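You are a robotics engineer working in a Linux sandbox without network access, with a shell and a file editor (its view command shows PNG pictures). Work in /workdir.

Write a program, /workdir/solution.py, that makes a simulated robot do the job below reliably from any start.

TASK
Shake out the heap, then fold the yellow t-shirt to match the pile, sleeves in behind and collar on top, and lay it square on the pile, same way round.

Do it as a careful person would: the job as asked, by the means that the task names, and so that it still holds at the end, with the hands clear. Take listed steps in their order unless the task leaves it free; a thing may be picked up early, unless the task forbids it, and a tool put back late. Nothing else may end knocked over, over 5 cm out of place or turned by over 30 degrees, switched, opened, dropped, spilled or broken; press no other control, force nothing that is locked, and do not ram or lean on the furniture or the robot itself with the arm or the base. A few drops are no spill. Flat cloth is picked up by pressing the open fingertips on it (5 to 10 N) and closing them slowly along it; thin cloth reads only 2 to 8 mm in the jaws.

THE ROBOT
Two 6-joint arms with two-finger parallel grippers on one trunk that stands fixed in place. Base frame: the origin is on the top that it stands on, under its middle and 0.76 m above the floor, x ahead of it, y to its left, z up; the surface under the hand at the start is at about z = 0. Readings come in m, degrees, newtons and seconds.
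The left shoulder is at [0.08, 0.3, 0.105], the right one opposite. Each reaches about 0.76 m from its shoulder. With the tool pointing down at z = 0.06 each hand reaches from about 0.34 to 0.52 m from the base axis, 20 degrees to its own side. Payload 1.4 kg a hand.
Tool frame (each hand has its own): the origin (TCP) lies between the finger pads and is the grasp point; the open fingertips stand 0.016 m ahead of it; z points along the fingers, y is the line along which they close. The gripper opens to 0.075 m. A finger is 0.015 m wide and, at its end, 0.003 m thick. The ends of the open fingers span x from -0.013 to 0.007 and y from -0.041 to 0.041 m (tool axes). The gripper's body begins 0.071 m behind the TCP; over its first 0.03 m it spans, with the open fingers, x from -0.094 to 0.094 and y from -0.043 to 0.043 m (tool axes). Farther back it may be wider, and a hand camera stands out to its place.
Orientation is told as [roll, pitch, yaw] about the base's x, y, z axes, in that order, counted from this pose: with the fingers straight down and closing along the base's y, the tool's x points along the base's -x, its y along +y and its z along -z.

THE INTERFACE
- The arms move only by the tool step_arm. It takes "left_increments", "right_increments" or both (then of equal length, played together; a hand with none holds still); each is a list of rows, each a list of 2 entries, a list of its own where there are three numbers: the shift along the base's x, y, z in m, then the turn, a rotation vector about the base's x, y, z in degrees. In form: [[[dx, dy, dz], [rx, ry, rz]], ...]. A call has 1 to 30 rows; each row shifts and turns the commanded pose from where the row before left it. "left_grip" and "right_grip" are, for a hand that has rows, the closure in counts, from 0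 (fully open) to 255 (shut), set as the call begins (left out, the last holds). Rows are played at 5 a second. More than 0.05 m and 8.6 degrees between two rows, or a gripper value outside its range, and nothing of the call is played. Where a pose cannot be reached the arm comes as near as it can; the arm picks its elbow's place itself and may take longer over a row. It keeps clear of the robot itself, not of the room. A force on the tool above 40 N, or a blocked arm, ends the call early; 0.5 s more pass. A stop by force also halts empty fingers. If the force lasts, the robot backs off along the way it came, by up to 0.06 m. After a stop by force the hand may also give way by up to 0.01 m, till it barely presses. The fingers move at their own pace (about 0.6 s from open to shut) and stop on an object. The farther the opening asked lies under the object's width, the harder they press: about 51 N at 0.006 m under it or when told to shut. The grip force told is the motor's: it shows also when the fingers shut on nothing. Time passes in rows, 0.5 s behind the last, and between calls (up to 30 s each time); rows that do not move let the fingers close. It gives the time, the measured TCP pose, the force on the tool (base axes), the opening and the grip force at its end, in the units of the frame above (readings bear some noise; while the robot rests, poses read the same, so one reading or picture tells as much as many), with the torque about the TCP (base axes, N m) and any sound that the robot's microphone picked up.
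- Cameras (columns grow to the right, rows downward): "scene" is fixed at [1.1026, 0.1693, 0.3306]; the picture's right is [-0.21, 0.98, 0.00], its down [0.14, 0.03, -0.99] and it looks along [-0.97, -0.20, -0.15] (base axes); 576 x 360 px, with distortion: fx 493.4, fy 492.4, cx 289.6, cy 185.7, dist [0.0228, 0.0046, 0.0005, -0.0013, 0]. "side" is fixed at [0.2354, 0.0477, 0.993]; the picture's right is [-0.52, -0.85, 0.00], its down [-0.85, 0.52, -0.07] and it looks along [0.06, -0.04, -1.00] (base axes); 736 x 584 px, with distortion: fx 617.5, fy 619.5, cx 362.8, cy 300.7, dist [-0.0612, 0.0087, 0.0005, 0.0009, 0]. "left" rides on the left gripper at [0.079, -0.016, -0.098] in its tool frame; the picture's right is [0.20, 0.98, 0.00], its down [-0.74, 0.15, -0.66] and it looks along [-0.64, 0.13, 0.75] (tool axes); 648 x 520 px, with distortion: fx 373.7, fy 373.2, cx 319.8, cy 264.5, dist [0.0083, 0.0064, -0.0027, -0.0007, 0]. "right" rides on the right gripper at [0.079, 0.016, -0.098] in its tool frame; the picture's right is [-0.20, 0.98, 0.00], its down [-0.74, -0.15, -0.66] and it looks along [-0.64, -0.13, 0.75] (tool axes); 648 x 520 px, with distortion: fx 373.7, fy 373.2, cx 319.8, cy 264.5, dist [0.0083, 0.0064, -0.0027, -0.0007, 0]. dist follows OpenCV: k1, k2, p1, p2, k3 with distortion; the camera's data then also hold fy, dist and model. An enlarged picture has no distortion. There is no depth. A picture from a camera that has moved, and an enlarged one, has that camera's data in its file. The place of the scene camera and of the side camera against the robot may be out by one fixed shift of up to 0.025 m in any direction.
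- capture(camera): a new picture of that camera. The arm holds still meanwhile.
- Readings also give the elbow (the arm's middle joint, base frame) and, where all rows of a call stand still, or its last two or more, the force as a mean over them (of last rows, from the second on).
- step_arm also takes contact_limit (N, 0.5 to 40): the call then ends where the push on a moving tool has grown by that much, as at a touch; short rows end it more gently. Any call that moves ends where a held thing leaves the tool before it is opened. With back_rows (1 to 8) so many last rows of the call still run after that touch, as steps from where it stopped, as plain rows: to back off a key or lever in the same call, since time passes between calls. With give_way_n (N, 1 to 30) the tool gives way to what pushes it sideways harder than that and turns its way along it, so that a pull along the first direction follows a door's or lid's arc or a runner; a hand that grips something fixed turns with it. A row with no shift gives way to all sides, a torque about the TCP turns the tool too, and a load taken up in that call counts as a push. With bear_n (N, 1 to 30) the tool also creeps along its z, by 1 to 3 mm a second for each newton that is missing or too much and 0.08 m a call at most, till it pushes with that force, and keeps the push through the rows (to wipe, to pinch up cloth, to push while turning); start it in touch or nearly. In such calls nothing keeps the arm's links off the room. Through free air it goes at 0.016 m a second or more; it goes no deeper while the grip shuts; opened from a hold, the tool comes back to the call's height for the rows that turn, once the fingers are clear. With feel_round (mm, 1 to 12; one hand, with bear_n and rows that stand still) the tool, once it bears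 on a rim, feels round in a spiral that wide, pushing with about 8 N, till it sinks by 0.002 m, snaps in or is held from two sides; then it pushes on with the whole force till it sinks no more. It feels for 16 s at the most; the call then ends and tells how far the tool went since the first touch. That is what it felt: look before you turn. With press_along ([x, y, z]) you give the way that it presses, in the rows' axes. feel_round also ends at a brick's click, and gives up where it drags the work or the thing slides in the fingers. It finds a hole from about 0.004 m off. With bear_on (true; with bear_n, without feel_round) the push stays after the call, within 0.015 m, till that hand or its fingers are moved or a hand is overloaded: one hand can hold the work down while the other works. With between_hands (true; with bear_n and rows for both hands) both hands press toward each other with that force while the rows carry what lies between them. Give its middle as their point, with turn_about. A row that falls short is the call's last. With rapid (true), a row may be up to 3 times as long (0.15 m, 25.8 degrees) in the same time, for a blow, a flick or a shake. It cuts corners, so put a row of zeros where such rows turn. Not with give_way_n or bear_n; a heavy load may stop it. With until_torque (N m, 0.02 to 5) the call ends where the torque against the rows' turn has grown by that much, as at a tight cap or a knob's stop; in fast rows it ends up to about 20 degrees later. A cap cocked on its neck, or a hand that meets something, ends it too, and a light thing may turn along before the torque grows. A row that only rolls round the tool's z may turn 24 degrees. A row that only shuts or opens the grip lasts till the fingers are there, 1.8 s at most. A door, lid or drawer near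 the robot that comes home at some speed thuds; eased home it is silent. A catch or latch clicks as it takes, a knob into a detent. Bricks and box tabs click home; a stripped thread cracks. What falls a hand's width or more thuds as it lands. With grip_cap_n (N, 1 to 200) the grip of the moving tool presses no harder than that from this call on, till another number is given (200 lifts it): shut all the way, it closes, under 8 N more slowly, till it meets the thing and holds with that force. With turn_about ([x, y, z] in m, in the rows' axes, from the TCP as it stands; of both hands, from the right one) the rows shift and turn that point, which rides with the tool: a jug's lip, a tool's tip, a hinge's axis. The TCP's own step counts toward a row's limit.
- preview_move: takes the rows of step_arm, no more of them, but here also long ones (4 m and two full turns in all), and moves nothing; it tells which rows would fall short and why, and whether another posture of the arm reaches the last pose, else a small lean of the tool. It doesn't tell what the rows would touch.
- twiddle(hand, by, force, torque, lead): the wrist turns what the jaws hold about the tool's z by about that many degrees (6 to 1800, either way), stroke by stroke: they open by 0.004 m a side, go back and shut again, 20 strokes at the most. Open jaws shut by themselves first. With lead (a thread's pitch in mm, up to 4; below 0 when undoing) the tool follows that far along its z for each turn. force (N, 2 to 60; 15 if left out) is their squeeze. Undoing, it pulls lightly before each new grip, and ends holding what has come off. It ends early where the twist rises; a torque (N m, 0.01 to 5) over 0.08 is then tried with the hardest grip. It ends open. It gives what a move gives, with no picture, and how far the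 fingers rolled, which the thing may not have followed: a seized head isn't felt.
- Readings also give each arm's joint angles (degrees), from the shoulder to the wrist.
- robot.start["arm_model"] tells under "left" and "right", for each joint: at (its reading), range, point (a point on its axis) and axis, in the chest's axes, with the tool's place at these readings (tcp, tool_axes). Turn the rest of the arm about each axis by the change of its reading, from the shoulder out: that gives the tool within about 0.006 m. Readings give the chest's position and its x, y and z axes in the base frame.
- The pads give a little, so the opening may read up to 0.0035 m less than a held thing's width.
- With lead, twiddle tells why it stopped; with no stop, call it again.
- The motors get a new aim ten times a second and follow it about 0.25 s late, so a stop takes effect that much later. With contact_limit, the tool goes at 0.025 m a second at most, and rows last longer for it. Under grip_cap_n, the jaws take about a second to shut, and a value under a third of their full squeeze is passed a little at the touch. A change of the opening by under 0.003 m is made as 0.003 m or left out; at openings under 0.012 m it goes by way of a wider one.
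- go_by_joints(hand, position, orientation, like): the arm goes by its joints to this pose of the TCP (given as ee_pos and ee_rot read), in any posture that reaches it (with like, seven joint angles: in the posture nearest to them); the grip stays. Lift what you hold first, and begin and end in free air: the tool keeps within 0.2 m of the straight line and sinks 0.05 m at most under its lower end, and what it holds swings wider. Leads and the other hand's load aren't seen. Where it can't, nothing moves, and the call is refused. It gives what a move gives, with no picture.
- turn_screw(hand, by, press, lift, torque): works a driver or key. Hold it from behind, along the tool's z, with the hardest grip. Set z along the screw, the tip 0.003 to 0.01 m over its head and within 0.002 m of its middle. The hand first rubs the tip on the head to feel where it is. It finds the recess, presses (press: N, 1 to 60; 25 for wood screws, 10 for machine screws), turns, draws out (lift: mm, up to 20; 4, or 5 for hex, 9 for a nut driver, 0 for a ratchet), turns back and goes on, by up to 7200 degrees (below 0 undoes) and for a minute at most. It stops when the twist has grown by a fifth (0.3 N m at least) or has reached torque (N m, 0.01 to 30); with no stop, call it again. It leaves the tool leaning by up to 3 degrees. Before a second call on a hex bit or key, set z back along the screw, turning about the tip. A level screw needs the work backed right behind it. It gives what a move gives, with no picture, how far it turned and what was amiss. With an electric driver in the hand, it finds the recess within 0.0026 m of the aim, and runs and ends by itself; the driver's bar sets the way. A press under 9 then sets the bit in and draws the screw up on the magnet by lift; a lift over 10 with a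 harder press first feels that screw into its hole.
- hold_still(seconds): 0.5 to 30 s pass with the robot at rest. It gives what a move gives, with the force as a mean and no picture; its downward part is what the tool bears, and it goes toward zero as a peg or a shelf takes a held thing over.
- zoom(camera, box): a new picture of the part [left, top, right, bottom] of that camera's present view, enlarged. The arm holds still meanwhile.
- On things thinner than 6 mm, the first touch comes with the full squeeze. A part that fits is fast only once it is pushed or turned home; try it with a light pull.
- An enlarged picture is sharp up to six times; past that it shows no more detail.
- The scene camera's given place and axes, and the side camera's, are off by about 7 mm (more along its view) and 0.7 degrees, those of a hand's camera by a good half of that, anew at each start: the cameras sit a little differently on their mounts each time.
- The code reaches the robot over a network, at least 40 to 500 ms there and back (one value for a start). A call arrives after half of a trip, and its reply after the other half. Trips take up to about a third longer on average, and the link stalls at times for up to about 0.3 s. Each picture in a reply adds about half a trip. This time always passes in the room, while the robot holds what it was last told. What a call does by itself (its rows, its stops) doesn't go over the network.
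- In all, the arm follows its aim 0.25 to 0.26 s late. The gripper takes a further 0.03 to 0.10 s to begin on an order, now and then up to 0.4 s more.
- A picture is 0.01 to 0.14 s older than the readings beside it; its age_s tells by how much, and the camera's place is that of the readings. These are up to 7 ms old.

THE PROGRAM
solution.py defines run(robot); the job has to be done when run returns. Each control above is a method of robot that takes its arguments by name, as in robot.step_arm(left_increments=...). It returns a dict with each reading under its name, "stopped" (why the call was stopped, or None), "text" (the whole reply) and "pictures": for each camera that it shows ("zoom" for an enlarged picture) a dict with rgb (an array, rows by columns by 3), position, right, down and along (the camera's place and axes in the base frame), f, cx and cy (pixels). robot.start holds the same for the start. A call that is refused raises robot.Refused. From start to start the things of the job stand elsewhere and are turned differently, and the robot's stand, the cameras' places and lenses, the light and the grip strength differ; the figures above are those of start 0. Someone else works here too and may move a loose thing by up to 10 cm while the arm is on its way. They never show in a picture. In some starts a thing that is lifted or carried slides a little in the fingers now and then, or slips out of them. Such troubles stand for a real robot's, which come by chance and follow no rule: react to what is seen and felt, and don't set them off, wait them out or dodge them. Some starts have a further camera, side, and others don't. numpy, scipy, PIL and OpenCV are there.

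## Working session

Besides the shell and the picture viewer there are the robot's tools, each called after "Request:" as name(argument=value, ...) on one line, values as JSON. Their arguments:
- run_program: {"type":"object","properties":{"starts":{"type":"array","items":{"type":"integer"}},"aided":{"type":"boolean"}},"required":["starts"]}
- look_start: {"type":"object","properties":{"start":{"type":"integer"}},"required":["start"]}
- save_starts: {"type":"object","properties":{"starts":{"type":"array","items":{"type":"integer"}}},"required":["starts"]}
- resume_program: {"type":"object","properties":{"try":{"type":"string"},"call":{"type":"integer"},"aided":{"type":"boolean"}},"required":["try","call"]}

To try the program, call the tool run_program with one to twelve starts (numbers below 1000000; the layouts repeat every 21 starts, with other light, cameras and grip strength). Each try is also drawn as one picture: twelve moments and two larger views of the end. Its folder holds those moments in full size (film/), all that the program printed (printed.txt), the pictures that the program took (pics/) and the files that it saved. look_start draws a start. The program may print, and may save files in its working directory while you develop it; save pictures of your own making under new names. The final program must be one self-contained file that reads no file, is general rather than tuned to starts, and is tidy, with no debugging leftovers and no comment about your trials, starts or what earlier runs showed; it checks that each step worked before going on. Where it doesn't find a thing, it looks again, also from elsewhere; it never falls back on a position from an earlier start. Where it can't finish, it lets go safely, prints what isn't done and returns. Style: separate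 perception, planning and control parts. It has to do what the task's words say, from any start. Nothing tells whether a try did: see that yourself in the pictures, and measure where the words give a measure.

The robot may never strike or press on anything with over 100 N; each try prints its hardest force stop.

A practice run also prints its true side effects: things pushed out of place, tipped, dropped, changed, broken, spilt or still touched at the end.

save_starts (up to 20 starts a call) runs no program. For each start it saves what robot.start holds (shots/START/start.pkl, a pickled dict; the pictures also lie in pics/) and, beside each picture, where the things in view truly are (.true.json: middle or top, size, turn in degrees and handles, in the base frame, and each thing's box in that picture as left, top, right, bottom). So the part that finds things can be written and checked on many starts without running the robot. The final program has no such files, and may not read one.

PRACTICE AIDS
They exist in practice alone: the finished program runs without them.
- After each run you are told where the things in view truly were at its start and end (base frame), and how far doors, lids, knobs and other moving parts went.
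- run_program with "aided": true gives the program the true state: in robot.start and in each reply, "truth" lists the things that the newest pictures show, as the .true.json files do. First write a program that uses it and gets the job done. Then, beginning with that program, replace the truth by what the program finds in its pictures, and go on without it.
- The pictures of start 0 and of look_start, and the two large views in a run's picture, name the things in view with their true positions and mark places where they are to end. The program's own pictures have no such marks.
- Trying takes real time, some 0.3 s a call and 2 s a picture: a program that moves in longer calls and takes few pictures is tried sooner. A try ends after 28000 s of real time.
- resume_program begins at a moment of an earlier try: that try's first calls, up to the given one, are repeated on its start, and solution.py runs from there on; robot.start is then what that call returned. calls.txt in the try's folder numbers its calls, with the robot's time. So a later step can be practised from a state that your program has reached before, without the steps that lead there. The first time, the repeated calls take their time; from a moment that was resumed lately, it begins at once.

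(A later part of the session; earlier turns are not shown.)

```bash
cd /workdir/dev/src; cat a_geometry.py
```

```text
"""Shake out a heaped t-shirt, fold it like those on the pile and lay it on the pile.

The parts, in order: geometry, the arms' model, perception, planning, control and the job.
Lengths are in metres and angles in degrees, in the base frame unless told otherwise.
"""
import itertools
import math
from collections import namedtuple

import cv2
import numpy as np
from scipy import ndimage, optimize
from scipy.spatial.transform import Rotation


# ======================================================================================
# Geometry
# ======================================================================================

def vec(*values):
    return np.array(values, float)


def unit(angle):
    return vec(math.cos(math.radians(angle)), math.sin(math.radians(angle)))


def angle_of(v):
    return math.degrees(math.atan2(v[1], v[0]))


def wrap(angle):
    return (angle + 180.0) % 360.0 - 180.0


def at(xy, z):
    return vec(xy[0], xy[1], z)


def norm(v):
    return np.linalg.norm(v, axis=-1)


def about(axis, angle):
    """Rotation matrices about x, y or z (0, 1, 2), one for each angle."""
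    a = np.radians(np.asarray(angle, float))
    i, j = (axis + 1) % 3, (axis + 2) % 3
    m = np.zeros(a.shape + (3, 3))
    m[..., axis, axis] = 1
    m[..., i, i] = m[..., j, j] = np.cos(a)
    m[..., j, i] = np.sin(a)
    m[..., i, j] = -np.sin(a)
    return m


def resample(points, step):
    """Evenly spaced points along a polyline."""
    points = np.asarray(points, float)
    run_length = np.r_[0, np.cumsum(norm(np.diff(points, axis=0)))]
    s = np.linspace(0, run_length[-1], max(2, int(run_length[-1] / step) + 1))
    return np.stack([np.interp(s, run_length, c) for c in points.T], -1)


class Frame:
    """A place and a direction on the table: u runs along the direction, t to its left."""

    def __init__(self, origin, angle):
        self.origin, self.angle = np.asarray(origin, float), float(angle)
        self.axes = np.stack([unit(angle), unit(angle + 90)])

    def world(self, ut):
        return self.origin + np.asarray(ut, float) @ self.axes

    def local(self, xy):
        return (np.asarray(xy, float) - self.origin) @ self.axes.T

    def ahead(self, u):
        return Frame(self.world((u, 0)), self.angle)


# ======================================================================================
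# The arms' model
# ======================================================================================

HANDS = ("left", "right")
SIDE, OTHER_HAND = {"left": 1, "right": -1}, {"left": "right", "right": "left"}
BASE = {hand: vec(0.06, 0.3 * SIDE[hand]) for hand in HANDS}
POST = vec(-0.04, 0)
DOWN = np.diag([-1.0, 1.0, -1.0])
TIP = vec(-0.003, 0, 0.016)                 # the fingertips, from the TCP (tool axes)
CAMERA, CAMERA_SLANT = vec(0.082, 0, -0.114), 40     # from the fingertips; its lean toward them
WRIST_TO_TIP = vec(0.041, 0, 0.1823)
SHOULDER, UPPER_ARM, FOREARM, WRIST_LINK, ELBOW_BEND = (0.02, 0.105), 0.264, 0.2522, 0.074, 13.75
FULL_REACH = 0.71
JOINT_LIMITS = np.array([[-140, 140], [-80, 118], [24, 170], [-88, 88], [-88, 88], [-118, 118]])
LOOK_JOINTS = {"left": vec(34, -16, 92, 82, -53, -112), "right": vec(-34, -16, 92, 82, 53, 112)}

# Balls (x, y, z, radius) that stand for the upper arm, the forearm, the wrist and the gripper.
ARM_BALLS = (
    [(-0.15, 0, 0, 0.036), (-0.1, 0, 0, 0.036), (-0.05, 0, 0, 0.036), (0, 0.038, 0, 0.038), (0, -0.038, 0, 0.038)],
    [(-0.2, 0.035, 0.04, 0.03), (-0.2, -0.035, 0.04, 0.03), (-0.155, 0, 0.04, 0.034), (-0.11, 0, 0.038, 0.036),
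     (-0.06, 0, 0.012, 0.032), (-0.005, 0.035, 0, 0.022), (-0.005, -0.035, 0, 0.022)],
    [(-0.025, 0, 0.076, 0.026), (0.015, 0, 0.09, 0.019), (0, 0, 0.035, 0.024)],
    [(-0.041, 0, -0.158, 0.025), (-0.041, 0, -0.117, 0.025), (-0.1, 0, -0.104, 0.015), (-0.01, 0.042, -0.092, 0.013),
     (-0.01, -0.042, -0.092, 0.013), (-0.045, 0.022, -0.048, 0.01), (-0.045, -0.022, -0.048, 0.01),
     (0, 0.02, -0.01, 0.012), (0, -0.02, -0.01, 0.012), (0.04, 0, -0.11, 0.012), (0.086, 0, -0.117, 0.02)])
BALL_RADII = np.array([ball[3] for part in ARM_BALLS for ball in part])

Pose = namedtuple("Pose", "tip rot")


def attitude(heading, tilt=0.0, roll=0.0):
    """The tool's axes. The fingers close across the heading; tilt leans them along it."""
    return about(2, heading) @ about(1, -np.asarray(tilt)) @ about(0, roll) @ DOWN


def bearing(hand, point):
    return angle_of(point[:2] - BASE[hand])


def joints_for(hand, tip, rot):
    """Joint angles for one pose or an array of them, and how far they are from their limits."""
    wrist = tip - rot @ WRIST_TO_TIP
    dx, dy = wrist[..., 0] - BASE[hand][0], wrist[..., 1] - BASE[hand][1]
    swing, radius = np.degrees(np.arctan2(dy, dx)), np.hypot(dx, dy)
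    local = about(2, -swing) @ rot
    yaw = np.degrees(np.arcsin(np.clip(local[..., 1, 2], -1, 1)))
    pitch = np.arctan2(-local[..., 2, 2], local[..., 0, 2])
    rest = about(2, -yaw) @ about(1, -np.degrees(pitch)) @ local
    roll = np.degrees(np.arctan2(rest[..., 2, 1], rest[..., 1, 1]))
    out = radius - WRIST_LINK * np.cos(pitch) - SHOULDER[0]
    up = wrist[..., 2] + WRIST_LINK * np.sin(pitch) - SHOULDER[1]
    cosine = (out ** 2 + up ** 2 - UPPER_ARM ** 2 - FOREARM ** 2) / (2 * UPPER_ARM * FOREARM)
    bend = np.arccos(np.clip(cosine, -1, 1))
    shoulder = np.degrees(np.arctan2(out, up)
                          - np.arctan2(FOREARM * np.sin(bend), UPPER_ARM + FOREARM * np.cos(bend)))
    elbow = np.degrees(bend) + ELBOW_BEND
    q = np.stack([swing, shoulder, elbow, np.degrees(pitch) + 90 - shoulder - elbow, yaw, roll], -1)
    margin = np.minimum(q - JOINT_LIMITS[:, 0], JOINT_LIMITS[:, 1] - q).min(-1)
    margin = np.where(cosine > 1, -15 - 50 * (cosine - 1), margin)
    return q, np.where(radius < 0.07, -99.0, margin)


def links(hand, q):
    """The places and axes of the elbow's, the forearm's and the wrist's far ends, and the tool's pose."""
    swing, shoulder, elbow, flex, yaw, roll = np.moveaxis(q, -1, 0)
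    place = at(BASE[hand], 0) + about(2, swing) @ vec(SHOULDER[0], 0, SHOULDER[1])
    frames = []
    for length, pitch in ((UPPER_ARM, shoulder - 90), (FOREARM, shoulder + elbow - ELBOW_BEND - 90),
                          (WRIST_LINK, shoulder + elbow + flex - 90)):
        axes = about(2, swing) @ about(1, pitch)
        place = place + length * axes[..., 0]
        frames.append(Pose(place, axes))
    rot = axes @ about(2, yaw) @ about(0, roll) @ about(1, 90)
    return frames + [Pose(place + rot @ WRIST_TO_TIP, rot)]


def balls(hand, tip, rot):
    """The middles of the balls that stand for an arm, in the order of BALL_RADII."""
    frames = links(hand, joints_for(hand, tip, rot)[0])[:3] + [Pose(tip, rot)]
    return np.concatenate([place[..., None, :] + np.array(part)[:, :3] @ np.swapaxes(axes, -1, -2)
                           for (place, axes), part in zip(frames, ARM_BALLS)], -2)


def clearance(left, right):
    """The gap between the two arms, from their balls."""
    gaps = norm(left[..., :, None, :] - right[..., None, :, :]) - BALL_RADII[:, None] - BALL_RADII
    return gaps.min((-1, -2))


def from_foot(hand, point):
    return np.hypot(norm(point[..., :2] - BASE[hand]), np.maximum(point[..., 2] - 0.09, 0))


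def strain(hand, tip, rot, floor=0.0):
    """Zero for a pose that is well in reach, with the gripper's body clear of the arms' feet,
    of the post between the arms and of what lies under it; else how far the pose is from that."""
    camera = tip + rot @ CAMERA
    body = tip + rot @ vec(-0.02, 0, -0.12)
    lowest = tip[..., 2] - 0.087 * rot[..., 2, 2] - 0.094 * np.abs(rot[..., 2, 0]) - 0.043 * np.abs(rot[..., 2, 1])
    intrusion = np.maximum.reduce([0.125 - from_foot(hand, camera), 0.16 - from_foot(hand, body),
                                   0.1 - from_foot(OTHER_HAND[hand], camera), 0.13 - from_foot(OTHER_HAND[hand], body),
                                   0.085 - norm(camera[..., :2] - POST),
                                   0.13 - norm(body[..., :2] - POST),
                                   floor + 0.004 - lowest])
    return np.maximum(4 - joints_for(hand, tip, rot)[1], 0) + 300 * np.maximum(intrusion, 0)


def leant(hand, tip, rot):
    """The pose, with the tool leant toward or away from the arm's foot by as little as it needs."""
    if joints_for(hand, tip, rot)[1] >= 4:
        return Pose(tip, rot)
    b = bearing(hand, tip)
    leans = np.arange(-40, 141.0)
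    rots = about(2, b) @ about(1, -leans) @ about(2, -b) @ rot
    return Pose(tip, rots[(np.minimum(joints_for(hand, tip, rots)[1], 4) - 0.01 * np.abs(leans)).argmax()])


def highest(hand, place, wished):
    """The wished height, or as much of it as the arm reaches over that place."""
    out = norm(place - BASE[hand]) - SHOULDER[0]
    return min(wished, SHOULDER[1] + math.sqrt(max(FULL_REACH ** 2 - (out + 0.02) ** 2, 0.0)))


def finger_bodies(pose, opening):
    """Points whose convex hulls hold the two fingers and the front of the gripper."""
    sections = ((0.0185, (-0.013, 0.009), 0.005), (-0.05, (-0.022, 0.019), 0.021), (-0.07, (-0.025, 0.021), 0.024))
    parts = [[(x, side * (opening / 2 + y), z) for z, xs, wide in sections for x in xs for y in (-0.002, wide)]
             for side in (1, -1)]
    parts.append([(x, y, z) for x in (-0.02, 0.024) for y in (-0.047, 0.047) for z in (-0.069, -0.085)])
    return [pose.tip + (np.array(part) - TIP) @ pose.rot.T for part in parts]


def arm_bodies(hand, pose):
    """Points whose convex hulls hold an arm's links, its gripper and its camera."""
    elbow, flex, wrist, _ = (link.tip for link in links(hand, joints_for(hand, *pose)[0]))
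    shoulder = at(BASE[hand], SHOULDER[1])
    palm, camera = (pose.tip + pose.rot @ p for p in (vec(0, 0, -0.1), CAMERA))
    ball = np.array([d for d in np.ndindex(3, 3, 3) if d != (1, 1, 1)]) - 1.0
    ball /= norm(ball)[:, None]
    rods = ((shoulder, elbow, 0.06), (elbow, flex, 0.06), (flex, wrist, 0.06), (wrist, palm, 0.065),
            (palm, camera, 0.03))
    return [np.vstack([start + radius * ball, end + radius * ball]) for start, end, radius in rods]
```

```bash
cd /workdir/dev/src; cat c_planning.py
```

```text
# ======================================================================================
# Planning
# ======================================================================================
# A waypoint is (x, y, z, heading, tilt, roll) of the fingertips. A leg is one hand's waypoints from
# its grip to where it lets go; a path is a leg in small steps, with two more before it and after it.

# One pinch with one or both hands and what follows it. aloft: what is done at the paths' top;
# rides: the paths belong to the cloth, and go along if it is found a little off; z: where its edges end;
# spread: how far each hand moves away from the other as it lets go.
Move = namedtuple("Move", "paths opening aloft rides z spread", defaults=[0])
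GO_ON, REST, SHAKE = range(3)

GRIP, RELEASE = 2, -3                       # where a path takes the cloth and where it lets go
HOVER, ARM_GAP, FEASIBLE = 0.05, 0.03, 9
LAY_X = 0.15
SHOULDER_RUN = 0.09
HEM_TURN, HEM_SLACK, END_TILT, HEM_OPENING, HEM_MARGIN = 80, -0.004, -15, 0.028, 0.0
TUCK_LIFT, TUCK_ONWARD, TUCK_STRETCH, TUCK_HEM = 0.17, 0.025, 0.025, 0.028
CREASE = 0.226
CARRY_U, CARRY_LEAN, CARRY_SPREAD = 0.155, -15, 0.016

# How two hands take the folded cloth. inset: from its sides; turn: the heading against its length;
# splay: how far the grippers lean apart; stretch: by how much the hands draw it taut.
Pinch = namedtuple("Pinch", "inset opening turn splay stretch scoop")
BY_CREASE, BY_SIDES = Pinch(0.03, 0.036, 90, 30, 0, 0), Pinch(0.018, 0.06, 0, 12, 0.004, 12)
HALVE_PATH = ((-0.07, 0.12, 0), (-0.17, 0.18, 10), (-0.265, 0.175, 30), (-0.19, 0.16, 25), (-0.06, 0.13, 20),
              (0.03, 0.06, 25), (0.07, 0.022, 25))


def way(xy, z, heading, tilt=0.0, roll=0.0):
    return vec(xy[0], xy[1], z, heading, tilt, roll)


def waypoint_of(xy, z, turn, heading):
    """The waypoint of a tool that is turned so from straight down, with its heading counted near this one."""
    yaw, pitch, roll = Rotation.from_matrix(turn).as_euler("ZYX", degrees=True)
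    return way(xy, z, heading + wrap(yaw - heading), -pitch, roll)


def pointing(xy, z, toward, lean, heading):
    """The waypoint of a tool with this heading that is then leant toward a direction."""
    return waypoint_of(xy, z, about(2, toward) @ about(1, -lean) @ about(2, heading - toward), heading)


def pose_of(waypoint):
    return Pose(waypoint[:3], attitude(*waypoint[3:]))


def raised(waypoint, by):
    return waypoint + vec(0, 0, by, 0, 0, 0)


def backed(hand, waypoint, up):
    """The waypoint raised, and moved away from the arm's foot if it is close to it."""
    out = max(up - HOVER, 0) * np.clip((0.26 - norm(waypoint[:2] - BASE[hand])) / 0.1, 0, 1)
    return waypoint + way(out * unit(bearing(hand, waypoint)), up, 0)


def heading_for(hand, place, heading):
    """The same heading, counted so that the wrist reaches it without passing its stop."""
    return bearing(hand, place) + wrap(heading - bearing(hand, place))


def level_grip(hand, place, heading, slack, z=0.0, wished_tilt=0.0):
    """The waypoint that sets both fingertips on a place with about this heading, and its cost."""
    turn, tilt = np.meshgrid(np.arange(-slack, slack + 1, 5), np.arange(-40, 41, 2))
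    heading = heading_for(hand, place, heading) + turn
    rot = attitude(heading, tilt)
    cost = (np.abs(tilt - wished_tilt) + 1.2 * np.abs(turn) + 0.1 * np.abs(heading - bearing(hand, place))
            + 25 * sum(strain(hand, at(place, z + up), rot) for up in (0, 0.03)))
    best = np.unravel_index(cost.argmin(), cost.shape)
    return way(place, z, heading[best], tilt[best]), cost[best]


def paced(legs, step):
    """The hands' legs, filled in so that no step is longer than this or turns by much."""
    legs = np.array(list(legs.values()))
    paths = [legs[:, 0]]
    for start, end in zip(legs.swapaxes(0, 1), legs.swapaxes(0, 1)[1:]):
        count = math.ceil(max(norm((end - start)[:, :3]).max() / step, norm((end - start)[:, 3:]).max() / 8, 0.1))
        paths += list(np.linspace(start, end, count + 1)[1:])
    return np.stack(paths, 1)


def trouble(hands, paths, room):
    """For each moment of the hands' paths, how badly the arms are strained, or in each other's or the pile's way."""
    total, arms = 0, []
    for hand, path in zip(hands, paths):
        tip, rot = path[..., :3], attitude(*np.moveaxis(path[..., 3:], -1, 0))
        arms.append(balls(hand, tip, rot))
        stretched = np.interp(tip[..., 2], (0.02, 0.08), (44, 28)) - joints_for(hand, tip, rot)[0][..., 2]
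        gripper, radii = arms[-1][..., -len(ARM_BALLS[-1]):, :], BALL_RADII[-len(ARM_BALLS[-1]):]
        on_pile = np.minimum(0.015 - sample(room.pile, gripper[..., :2]), PILE_TOP - gripper[..., 2]) + radii
        total = (total + strain(hand, tip, rot) ** 2 + np.maximum(stretched / 2, 0) ** 2
                 + (np.maximum(200 * on_pile, 0) ** 2).sum(-1))
    if len(arms) == 2:
        gaps = norm(arms[0][..., None, :] - arms[1][..., None, :, :]) - BALL_RADII[:, None] - BALL_RADII
        total = total + (np.maximum(300 * (ARM_GAP - gaps), 0) ** 2
                         + np.maximum(60 * (2 * ARM_GAP - gaps), 0) ** 2).sum((-1, -2))
    return total


def suited(legs, step, room, slack=8):
    """Paths along the legs, with the tools turned and leant as little as keeps them out of trouble, and
    what that costs. The fingertips stay level at the grip, and turn there by about the slack at most."""
    wished = np.array([[backed(hand, path[0], 0.13), backed(hand, path[0], HOVER), *path,
                        backed(hand, path[-1], 0.04), backed(hand, path[-1], 0.11)]
                       for hand, path in zip(legs, paced(legs, step))])
    hands, count = wished.shape[:2]
    weights = np.tile((0.03, 0.02, 0.02), (count, 1))
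    weights[GRIP] = 1.5 / slack, 0.03, 2
    probes = np.vstack([np.zeros(3 * hands), 0.05 * np.eye(3 * hands)]).reshape(-1, hands, 1, 3).swapaxes(0, 1)

    def changed(turns):
        return np.concatenate([np.zeros_like(turns), turns], -1)

    def cost(x):
        turns = x.reshape(hands, count, 3)
        troubles = trouble(legs, wished[:, None] + changed(turns[:, None] + probes), room)
        slope = (troubles[1:] - troubles[0]).reshape(hands, 3, count).swapaxes(1, 2) / 0.05
        bend = np.diff(turns, axis=1)
        return (troubles[0].sum() + ((weights * turns) ** 2).sum() + 0.02 * (bend ** 2).sum(),
                (slope + 2 * weights ** 2 * turns - 0.04 * np.diff(bend, axis=1, prepend=0, append=0)).ravel())

    size = hands * count * 3
    best = optimize.minimize(cost, np.zeros(size), jac=True, method="L-BFGS-B", bounds=[(-80, 80)] * size,
                             options={"maxiter": 80, "ftol": 1e-4})
    paths = wished + changed(best.x.reshape(hands, count, 3))
    return dict(zip(legs, paths)), best.fun / count + math.sqrt(trouble(legs, paths, room).max())


def best_paths(options, step, room, slack=8):
    """The paths for the best of some (cost, legs), or None if the arms can follow none of them."""
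    best = (math.inf, None)
    for cost, legs in sorted(options, key=lambda option: option[0]):
        if cost + 1 < best[0]:
            paths, effort = suited(legs, step, room, slack)
            if effort < FEASIBLE and cost + effort < best[0]:
                best = (cost + effort, paths)
    return best[1]


def standing_by(hand, path):
    """A pose in which an idle hand keeps clear of the other arm on its path."""
    other = balls(OTHER_HAND[hand], path[:, :3], attitude(*path[:, 3:].T))
    poses = [links(hand, LOOK_JOINTS[hand] + (SIDE[hand] * out, 0, -up, 0, 0, 0))[-1] for out, up in ((0, 0), (10, 35))]
    return max(poses, key=lambda pose: min(clearance(balls(hand, *pose), other).min(), 0.08))


def viewpoint(hand, target):
    """A pose from which the hand's camera looks as steeply as it can at a point, between the fingers."""
    heading, spin, slant = (g.ravel() for g in np.meshgrid(np.arange(0, 360, 10), np.arange(-180, 180, 15),
                                                           np.arange(0, 51, 5)))
    rots = about(2, heading) @ about(1, -slant) @ about(2, spin) @ attitude(0, -CAMERA_SLANT)
    sight = rots @ about(1, -CAMERA_SLANT) @ vec(0, 0, 1)
    tips = target - 0.43 * sight - rots @ CAMERA
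    q = joints_for(hand, tips, rots)[0]
    cost = (slant + 25 * strain(hand, tips, rots, 0.2) + 0.05 * np.abs(q - LOOK_JOINTS[hand]).sum(1)
            + 1000 * np.maximum(0.22 - tips[:, 2], 0))
    return Pose(tips[cost.argmin()], rots[cost.argmin()]), cost.min()


def awkward(hand, places, farthest=0.56):
    """How badly a hand gets at places on the table: too near its foot or the post, or too far."""
    reach = norm(places - BASE[hand])
    return ((np.maximum(0.2 - reach, 0) / 0.02) ** 2 + (np.maximum(reach - farthest, 0) / 0.06) ** 2
            + (np.maximum(0.18 - norm(places - POST), 0) / 0.02) ** 2)


def roomiest(room, footprint, wished, handled):
    """The frame near the wished one in which a footprint lies best on the free table, with the
    places that the hands must get at (hand, u, t) clear of the pile and well in reach."""
    best = (math.inf, wished)
    shifts = np.stack(np.meshgrid(np.arange(-0.06, 0.061, 0.01), np.arange(-0.16, 0.161, 0.01)), -1).reshape(-1, 2)
    for turn in range(-30, 31, 3):
        frame = Frame(wished.origin, wished.angle + turn)
        cost = 10 * room.hazard(frame.world(footprint) + shifts[:, None]).mean(1)
        cost += (turn / 45) ** 2 + ((shifts / (0.08, 0.2)) ** 2).sum(1)
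        for hand, *place in handled:
            places = frame.world(place) + shifts
            cost += awkward(hand, places) + room.cramped(places)
        if cost.min() < best[0]:
            best = (cost.min(), Frame(frame.origin + shifts[cost.argmin()], frame.angle))
    return best[1]


def bite(scene, place, heading, opening, room=None, margin=0.01):
    """The place nearest to this one where both open fingertips stand on the cloth by the margin, and
    on the room's free table if that is given."""
    places = place + (np.moveaxis(np.indices((61, 61)), 0, -1).reshape(-1, 2) - 30) * CELL
    depth = np.minimum(*(sample(scene.depth, places + side * opening / 2 * unit(heading + 90)) for side in (1, -1)))
    cost = norm(places - place) + 5 * np.maximum(margin - depth, 0)
    return places[(cost + (~room.free(places) if room else 0)).argmin()]


def plan_draw(scene, room, favoured):
    """Lifts the shirt by a corner and draws it out across the table, which bares its shoulders."""
    strip = filling([(0, -0.06), (0.1, -0.08), (0.47, -0.08), (0.47, 0.09), (0.1, 0.09), (0, 0.03)], 0.02)
    lay = roomiest(room, strip, Frame((0.32, -0.235), 90), [("right", 0, 0), ("right", 0.1, 0.06), ("left", 0.37, 0.06)])
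    middle, top, near, end = lay.world([(0.3, 0), (0.46, 0), (0.05, 0), (0, 0)])
    options = []
    for corner in corners_of(scene):
        along, across = sorted(corner.edges, key=lambda e: abs(wrap(e - angle_of(scene.centre - corner.place))))
        place = corner.place + 0.015 * unit(along) + 0.022 * unit(across)
        if not room.free(place[None])[0]:
            continue
        for hand, turn in (("right", 0), ("left", 180)):
            grip, cost = level_grip(hand, place, along + turn, 40)
            heading = heading_for(hand, end, lay.angle + turn)
            leg = [grip, raised(grip, 0.025), way((place + middle) / 2, 0.3, (grip[3] + heading) / 2)]
            leg += [pointing(xy, highest(hand, xy, z), bearing(hand, xy), 84, heading) for xy, z in ((middle, 0.55), (top, 0.5))]
            leg += [way(near, 0.07, heading), way(end, 0.015, heading)]
            merit = corner.merit + (place - scene.centre) @ favoured - cost / 150 - 0.2 * (hand == "left")
            options.append((-10 * merit, {hand: leg}))
    paths = best_paths(options, 0.049, room, 20)
    return paths and Move(paths, 0.04, GO_ON, False, CLOTH_Z)


def shoulder_edges(scene, collar):
    """A place on each shoulder's edge: left and right, looking into the cloth."""
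    return np.array([border_place(scene, collar.frame.world((0, side * 0.05)), side * collar.frame.axes[1], SHOULDER_RUN)
                     for side in (1, -1)])


def flank_edges(scene, collar):
    """For each side of a shirt that lies at full length, its shoulder's end and its hem's corner."""
    border = collar.frame.local(scene.border)
    return [scene.border[[norm(border - (0.05, side * 0.16)).argmin(), (border @ (1, side)).argmax()]] for side in (1, -1)]


def end_edges(scene, room):
    """Places near the two ends of the shirt's near edge, where its sleeves lie once it is drawn out."""
    border = scene.border[room.free(scene.border)]
    return [border_place(scene, border[(border @ (-0.7, side)).argmax()], vec(-0.5, -side), 0.035) for side in (1, -1)]


def plan_shake(scene, room, edges, by_hem=False):
    """Lifts the shirt by two places of its top edge or its hem, shakes it out and draws it onto the
    table toward the robot. The places are the left hand's and the right one's; None if they cannot
    get at them."""
    across = angle_of(edges[0] - edges[1]) - 90
    opening, margin, turn, slack = (HEM_OPENING, HEM_MARGIN, HEM_TURN, HEM_SLACK) if by_hem else (0.04, 0.01, 0, 0.01)
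    grips = {}
    for hand, edge in zip(HANDS, edges):
        edge = edge + by_hem * 0.018 * unit(across - SIDE[hand] * 90)
        heading = level_grip(hand, edge, across - SIDE[hand] * turn, 60)[0][3]
        grips[hand] = level_grip(hand, bite(scene, edge, heading, opening, room, margin), heading, 10)[0]
    half = (norm(grips["left"][:2] - grips["right"][:2]) - slack) / 2
    if half < 0.098 or abs(wrap(across)) > 125 or not room.free([grip[:2] for grip in grips.values()]).all():
        return None
    if by_hem:
        depth, footprint, later = 0.012, (SHIRT_LENGTH, 0) - BODY_FILLING[::3] * (1, 1.2), (0.4, 0.085)
    else:
        depth = 0.014 + np.interp(half, *np.array(TOP_EDGE + SLEEVE[1:3]).T[::-1])
        footprint, later = BODY_FILLING[::3] * (1, 1.2), (0.42, 0.13)
    handled = [(hand, u, SIDE[hand] * t) for hand in HANDS for u, t in ((depth, half), later)]
    lay = roomiest(room, footprint, Frame((LAY_X, 0), 0), handled)
    hanging = SHIRT_LENGTH - depth + 0.025

    def station(choose, radius):
        return min(np.arange(0.1, 0.65, 0.005), key=lambda u: abs(
            choose(norm(lay.world((u, SIDE[hand] * half)) - BASE[hand]) for hand in HANDS) - radius))

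    aloft = station(min, 0.37)
    far = station(max, SHOULDER[0] + math.sqrt((FULL_REACH - 0.015) ** 2 - (hanging - SHOULDER[1]) ** 2))
    stations = ((aloft - 0.03, 0.25, 35), (aloft, 0.5, 84), (far, hanging, 84), (depth + 0.13, 0.13, 6),
                (depth + 0.025, 0.065, END_TILT), (depth, 0.014, END_TILT))
    legs = {hand: [grip, raised(grip, 0.025)]
            + [pointing(lay.world((u, SIDE[hand] * half)), z, lay.angle, lean if lean > 10 or turn < 40 else 15, lay.angle - SIDE[hand] * turn)
               for u, z, lean in stations] for hand, grip in grips.items()}
    paths = best_paths([(0, legs)], 0.047, room, 20)
    return paths and Move(paths, opening, SHAKE, False, CLOTH_Z)


def plan_tuck(scene, room, laid, sides):
    """Takes the shirt on the line of one side's fold, lifts it till that side hangs, and lays it down
    again with the side behind the body. Gives the move and where the collar will be, or None."""
    frame, heading = laid.frame, wrap(2 * laid.frame.angle) / 2
    ends = vec(0.045, laid.length - TUCK_HEM)
    lines = strip_half(ends) - 0.006

    def cost(side, onward):
        later = ([(u, -side * t) for u, t in zip(ends, lines)] if len(sides) > 1 else []) + [(CREASE, 0.075), (CREASE, -0.075)]
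        now = frame.world(np.c_[ends, side * lines])
        return (3 * room.cramped(now).sum() + room.cramped(now + side * onward * frame.axes[1]).sum()
                + room.cramped(frame.world(later + vec(0, side * onward))).sum() + (onward / 0.04) ** 2)

    for side, onward in sorted(itertools.product(sides, (TUCK_ONWARD, 0.045, 0.07)), key=lambda choice: cost(*choice))[:3]:
        places = [bite(scene, frame.world((u, side * line)), heading, 0.034) for u, line in zip(ends, lines)]
        if not room.free(places).all():
            continue
        options, outward = [], side * frame.axes[1]
        for hands in (HANDS, HANDS[::-1]):
            legs = {}
            for hand, place, end in zip(hands, places, (-1, 1)):
                grip, taut = level_grip(hand, place, heading, 15)[0], place + end * TUCK_STRETCH / 2 * frame.axes[0]
                legs[hand] = [grip, raised(grip, 0.025)] + [
                    pointing(taut + t * outward, z, angle_of(-outward), lean, heading)
                    for t, z, lean in ((-0.125, TUCK_LIFT, 10), (-0.1, 0.68 * TUCK_LIFT, 20),
                                       (onward - 0.045, 0.05, 20), (onward, 0.014, 20))]
            options.append((0, legs))
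        paths = best_paths(options, 0.03, room)
        if paths:
            return Move(paths, 0.034, GO_ON, True, STRIP_Z), frame.origin + onward * outward
    return None


def reaching(hand, place, z, heading, lean):
    """The waypoint of a tool with this heading that leans as wished (a vector on the table, in
    degrees), and besides away from the arm's foot by as much as the arm needs to get there."""
    leans = lean + np.arange(0, 130, 4)[:, None] * unit(bearing(hand, place))
    toward, amount = np.degrees(np.arctan2(leans[:, 1], leans[:, 0])), np.minimum(norm(leans), 84)
    q = joints_for(hand, at(place, z), about(2, toward) @ about(1, -amount) @ attitude(heading - toward))[0]
    best = (np.minimum(q[:, 2], 42) + np.minimum(q[:, 3] + 80, 0) - 0.01 * np.arange(len(leans))).argmax()
    return pointing(place, z, toward[best], amount[best], heading)


def plan_pair(scene, room, source, stations, pinch):
    """Paths that take the folded cloth near both its sides, abreast of a frame, and bring that frame
    through stations: (frame, height, the fingers' lean toward the collar). None if the arms cannot."""
    ground = PILE_TOP * (scene.z > PILE_TOP)
    places = {side: source.world((0, side * (extent(scene.points, source, side, [0])[0] - pinch.inset))) for side in (1, -1)}
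    if not (ground or room.free(list(places.values())).all()):
        return None

    def leg(hand, side, turn):
        held = source.local(places[side]) + (0, side * pinch.stretch / 2)
        heading = heading_for(hand, places[side], source.angle + pinch.turn + turn)
        onward = [reaching(hand, frame.world(held), z, heading + wrap(frame.angle - source.angle),
                           vec(-lean, -side * pinch.splay) @ frame.axes) for frame, z, lean in stations]
        grip = level_grip(hand, places[side], heading, 15, ground, np.clip(onward[-1][4], -30, 30))[0]
        grip[5] = -side * pinch.scoop * source.axes[1] @ unit(heading + 90)
        return np.array([grip, raised(grip, 0.025)] + onward)

    options = []
    for side in (1, -1):
        for legs in itertools.product(*([leg(hand, side * SIDE[hand], turn) for turn in (0, 180)] for hand in HANDS)):
            options.append((np.sqrt(trouble(HANDS, np.array(legs), room)).mean(), dict(zip(HANDS, legs))))
    options.sort(key=lambda option: option[0])
    return best_paths([(0, legs) for rough, legs in options[:2] if rough < min(options[0][0] + 30, 60)], 0.03, room, 12)


def between(start, end):
    """Frames from one to another, both included, that turn by little from each to the next."""
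    twist = wrap(end.angle - start.angle)
    return [Frame(start.origin + share * (end.origin - start.origin), start.angle + share * twist)
            for share in np.linspace(0, 1, 2 + int(abs(twist) / 30))]


def plan_halve(scene, room, laid, goal=None):
    """Takes the strip at both ends of its crease, carries that over the collar, which stays on the
    table, till the hem has come behind the shoulders, and lays it down again."""
    source = laid.frame.ahead(CREASE)
    stations = [(source.ahead(u), z, lean) for u, z, lean in HALVE_PATH]
    if goal:
        target = goal.ahead(CREASE - 0.008)
        stations[3:] = [(frame, 0.235, 25) for frame in between(source.ahead(-0.23), target.ahead(-0.19))]
        stations += [(target.ahead(u), z, 25) for u, z in ((-0.165, 0.185), (-0.075, 0.11), (-0.012, 0.048), (0, 0.022))]
    paths = plan_pair(scene, room, source, stations, BY_CREASE)
    return paths and Move(paths, BY_CREASE.opening, REST, True, FOLDED_Z)


def plan_carry(scene, room, package, goal, floor):
    """Takes the folded shirt by both sides near its crease and draws it down, collar first, so that its
    frame comes to the goal. floor is the height of what it is laid on."""
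    source, target = package.frame.ahead(CARRY_U), goal.ahead(CARRY_U)
    ground, run = PILE_TOP * (scene.z > PILE_TOP), CARRY_U - 0.045
    stations = [(source.ahead(-0.025), ground + 0.085, CARRY_LEAN)]
    stations += [(frame, max(floor, ground) + CARRY_U + 0.015, CARRY_LEAN)
                 for frame in between(source.ahead(-0.07), target.ahead(-run))]
    stations += [(target.ahead(u), floor + z, lean) for u, z, lean in (
        (-0.9 * run, CARRY_U - 0.035, CARRY_LEAN), (-0.45 * run, 0.07, CARRY_LEAN), (-0.01, 0.036, -8), (0, 0.02, 0))]
    paths = plan_pair(scene, room, source, stations, BY_SIDES)
    return paths and Move(paths, BY_SIDES.opening, REST, True, floor + FOLDED_Z, CARRY_SPREAD)


BITE, BITE_INSET, BITE_SCOOP, BITE_LEAN = 0.06, 0.02, 12, 20


def hinged(hand, frame, z, turn, tilt, lean):
    """The waypoint of a tool that holds a crease across a frame, and its cost. It is tilted along the
    crease and leant about it, toward the collar, as nearly as wished as the arm allows."""
    heading = heading_for(hand, frame.origin, frame.angle + turn)
    tilts, leans = np.meshgrid(np.arange(-40, 81, 2), lean + np.arange(-30, 41, 3))
    rots = about(2, frame.angle) @ about(1, leans) @ attitude(turn, tilts)
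    elbow = joints_for(hand, at(frame.origin, z), rots)[0][..., 2]
    cost = (np.abs(tilts - tilt) + 0.7 * np.abs(leans - lean) + 25 * strain(hand, at(frame.origin, z), rots)
            + 3 * np.maximum(42 - elbow, 0))
    best = np.unravel_index(cost.argmin(), cost.shape)
    return waypoint_of(frame.origin, z, rots[best] @ DOWN, heading), cost[best], tilts[best]


def plan_lift(scene, room, package, goal, floor):
    """Takes the folded shirt by the middle of its crease and draws it down, collar first, so that its
    frame comes to the goal. floor is the height of what it is laid on."""
    held = (package.length + FOLDED_LENGTH) / 2 - BITE_INSET
    source, target = package.frame.ahead(held), goal.ahead(held)
    ground, hang = PILE_TOP * (scene.z > PILE_TOP), package.length - BITE_INSET
    run = hang - 0.04
    stations = [(source.ahead(-0.03), ground + 0.09, 10)]
    stations += [(frame, max(floor, ground) + hang + 0.025, 15)
                 for frame in between(source.ahead(-0.12), target.ahead(-run))]
    stations += [(target.ahead(u), floor + z, lean) for u, z, lean in (
        (-0.9 * run, hang - 0.025, BITE_LEAN), (-0.4 * run, 0.5 * hang, BITE_LEAN), (-0.012, 0.045, BITE_LEAN), (0, 0.02, BITE_LEAN))]
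    options = []
    for hand, turn in itertools.product(HANDS, (90, -90)):
        tilt = np.clip(hinged(hand, *stations[-1][:2], turn, 0, BITE_LEAN)[2], -40, 40)
        leg, costs, _ = zip(*(hinged(hand, frame, z, turn, tilt, lean)
                              for frame, z, lean in [(source, ground, BITE_SCOOP)] + stations))
        options.append((max(costs) / 20 + costs[0] / 10, {hand: [leg[0], raised(leg[0], 0.025), *leg[1:]]}))
    paths = best_paths(options, 0.03, room, 2)
    return paths and Move(paths, BITE, REST, True, floor + FOLDED_Z)


def halfway(room, pile):
    """A frame on the table, turned about as the pile is, in which either hand gets at either shoulder."""
    angle = math.copysign(90, wrap(pile.angle))
    footprint = filling([(-0.04, -0.1), (FOLDED_LENGTH, -0.1), (FOLDED_LENGTH, 0.1), (-0.04, 0.1)], 0.02)
    handled = [(hand, u, side * 0.07) for hand in HANDS for side in (1, -1) for u in (CARRY_U, FOLDED_LENGTH)]
    return roomiest(room, footprint, Frame((0.33, 0), angle).ahead(-0.12), handled)
```

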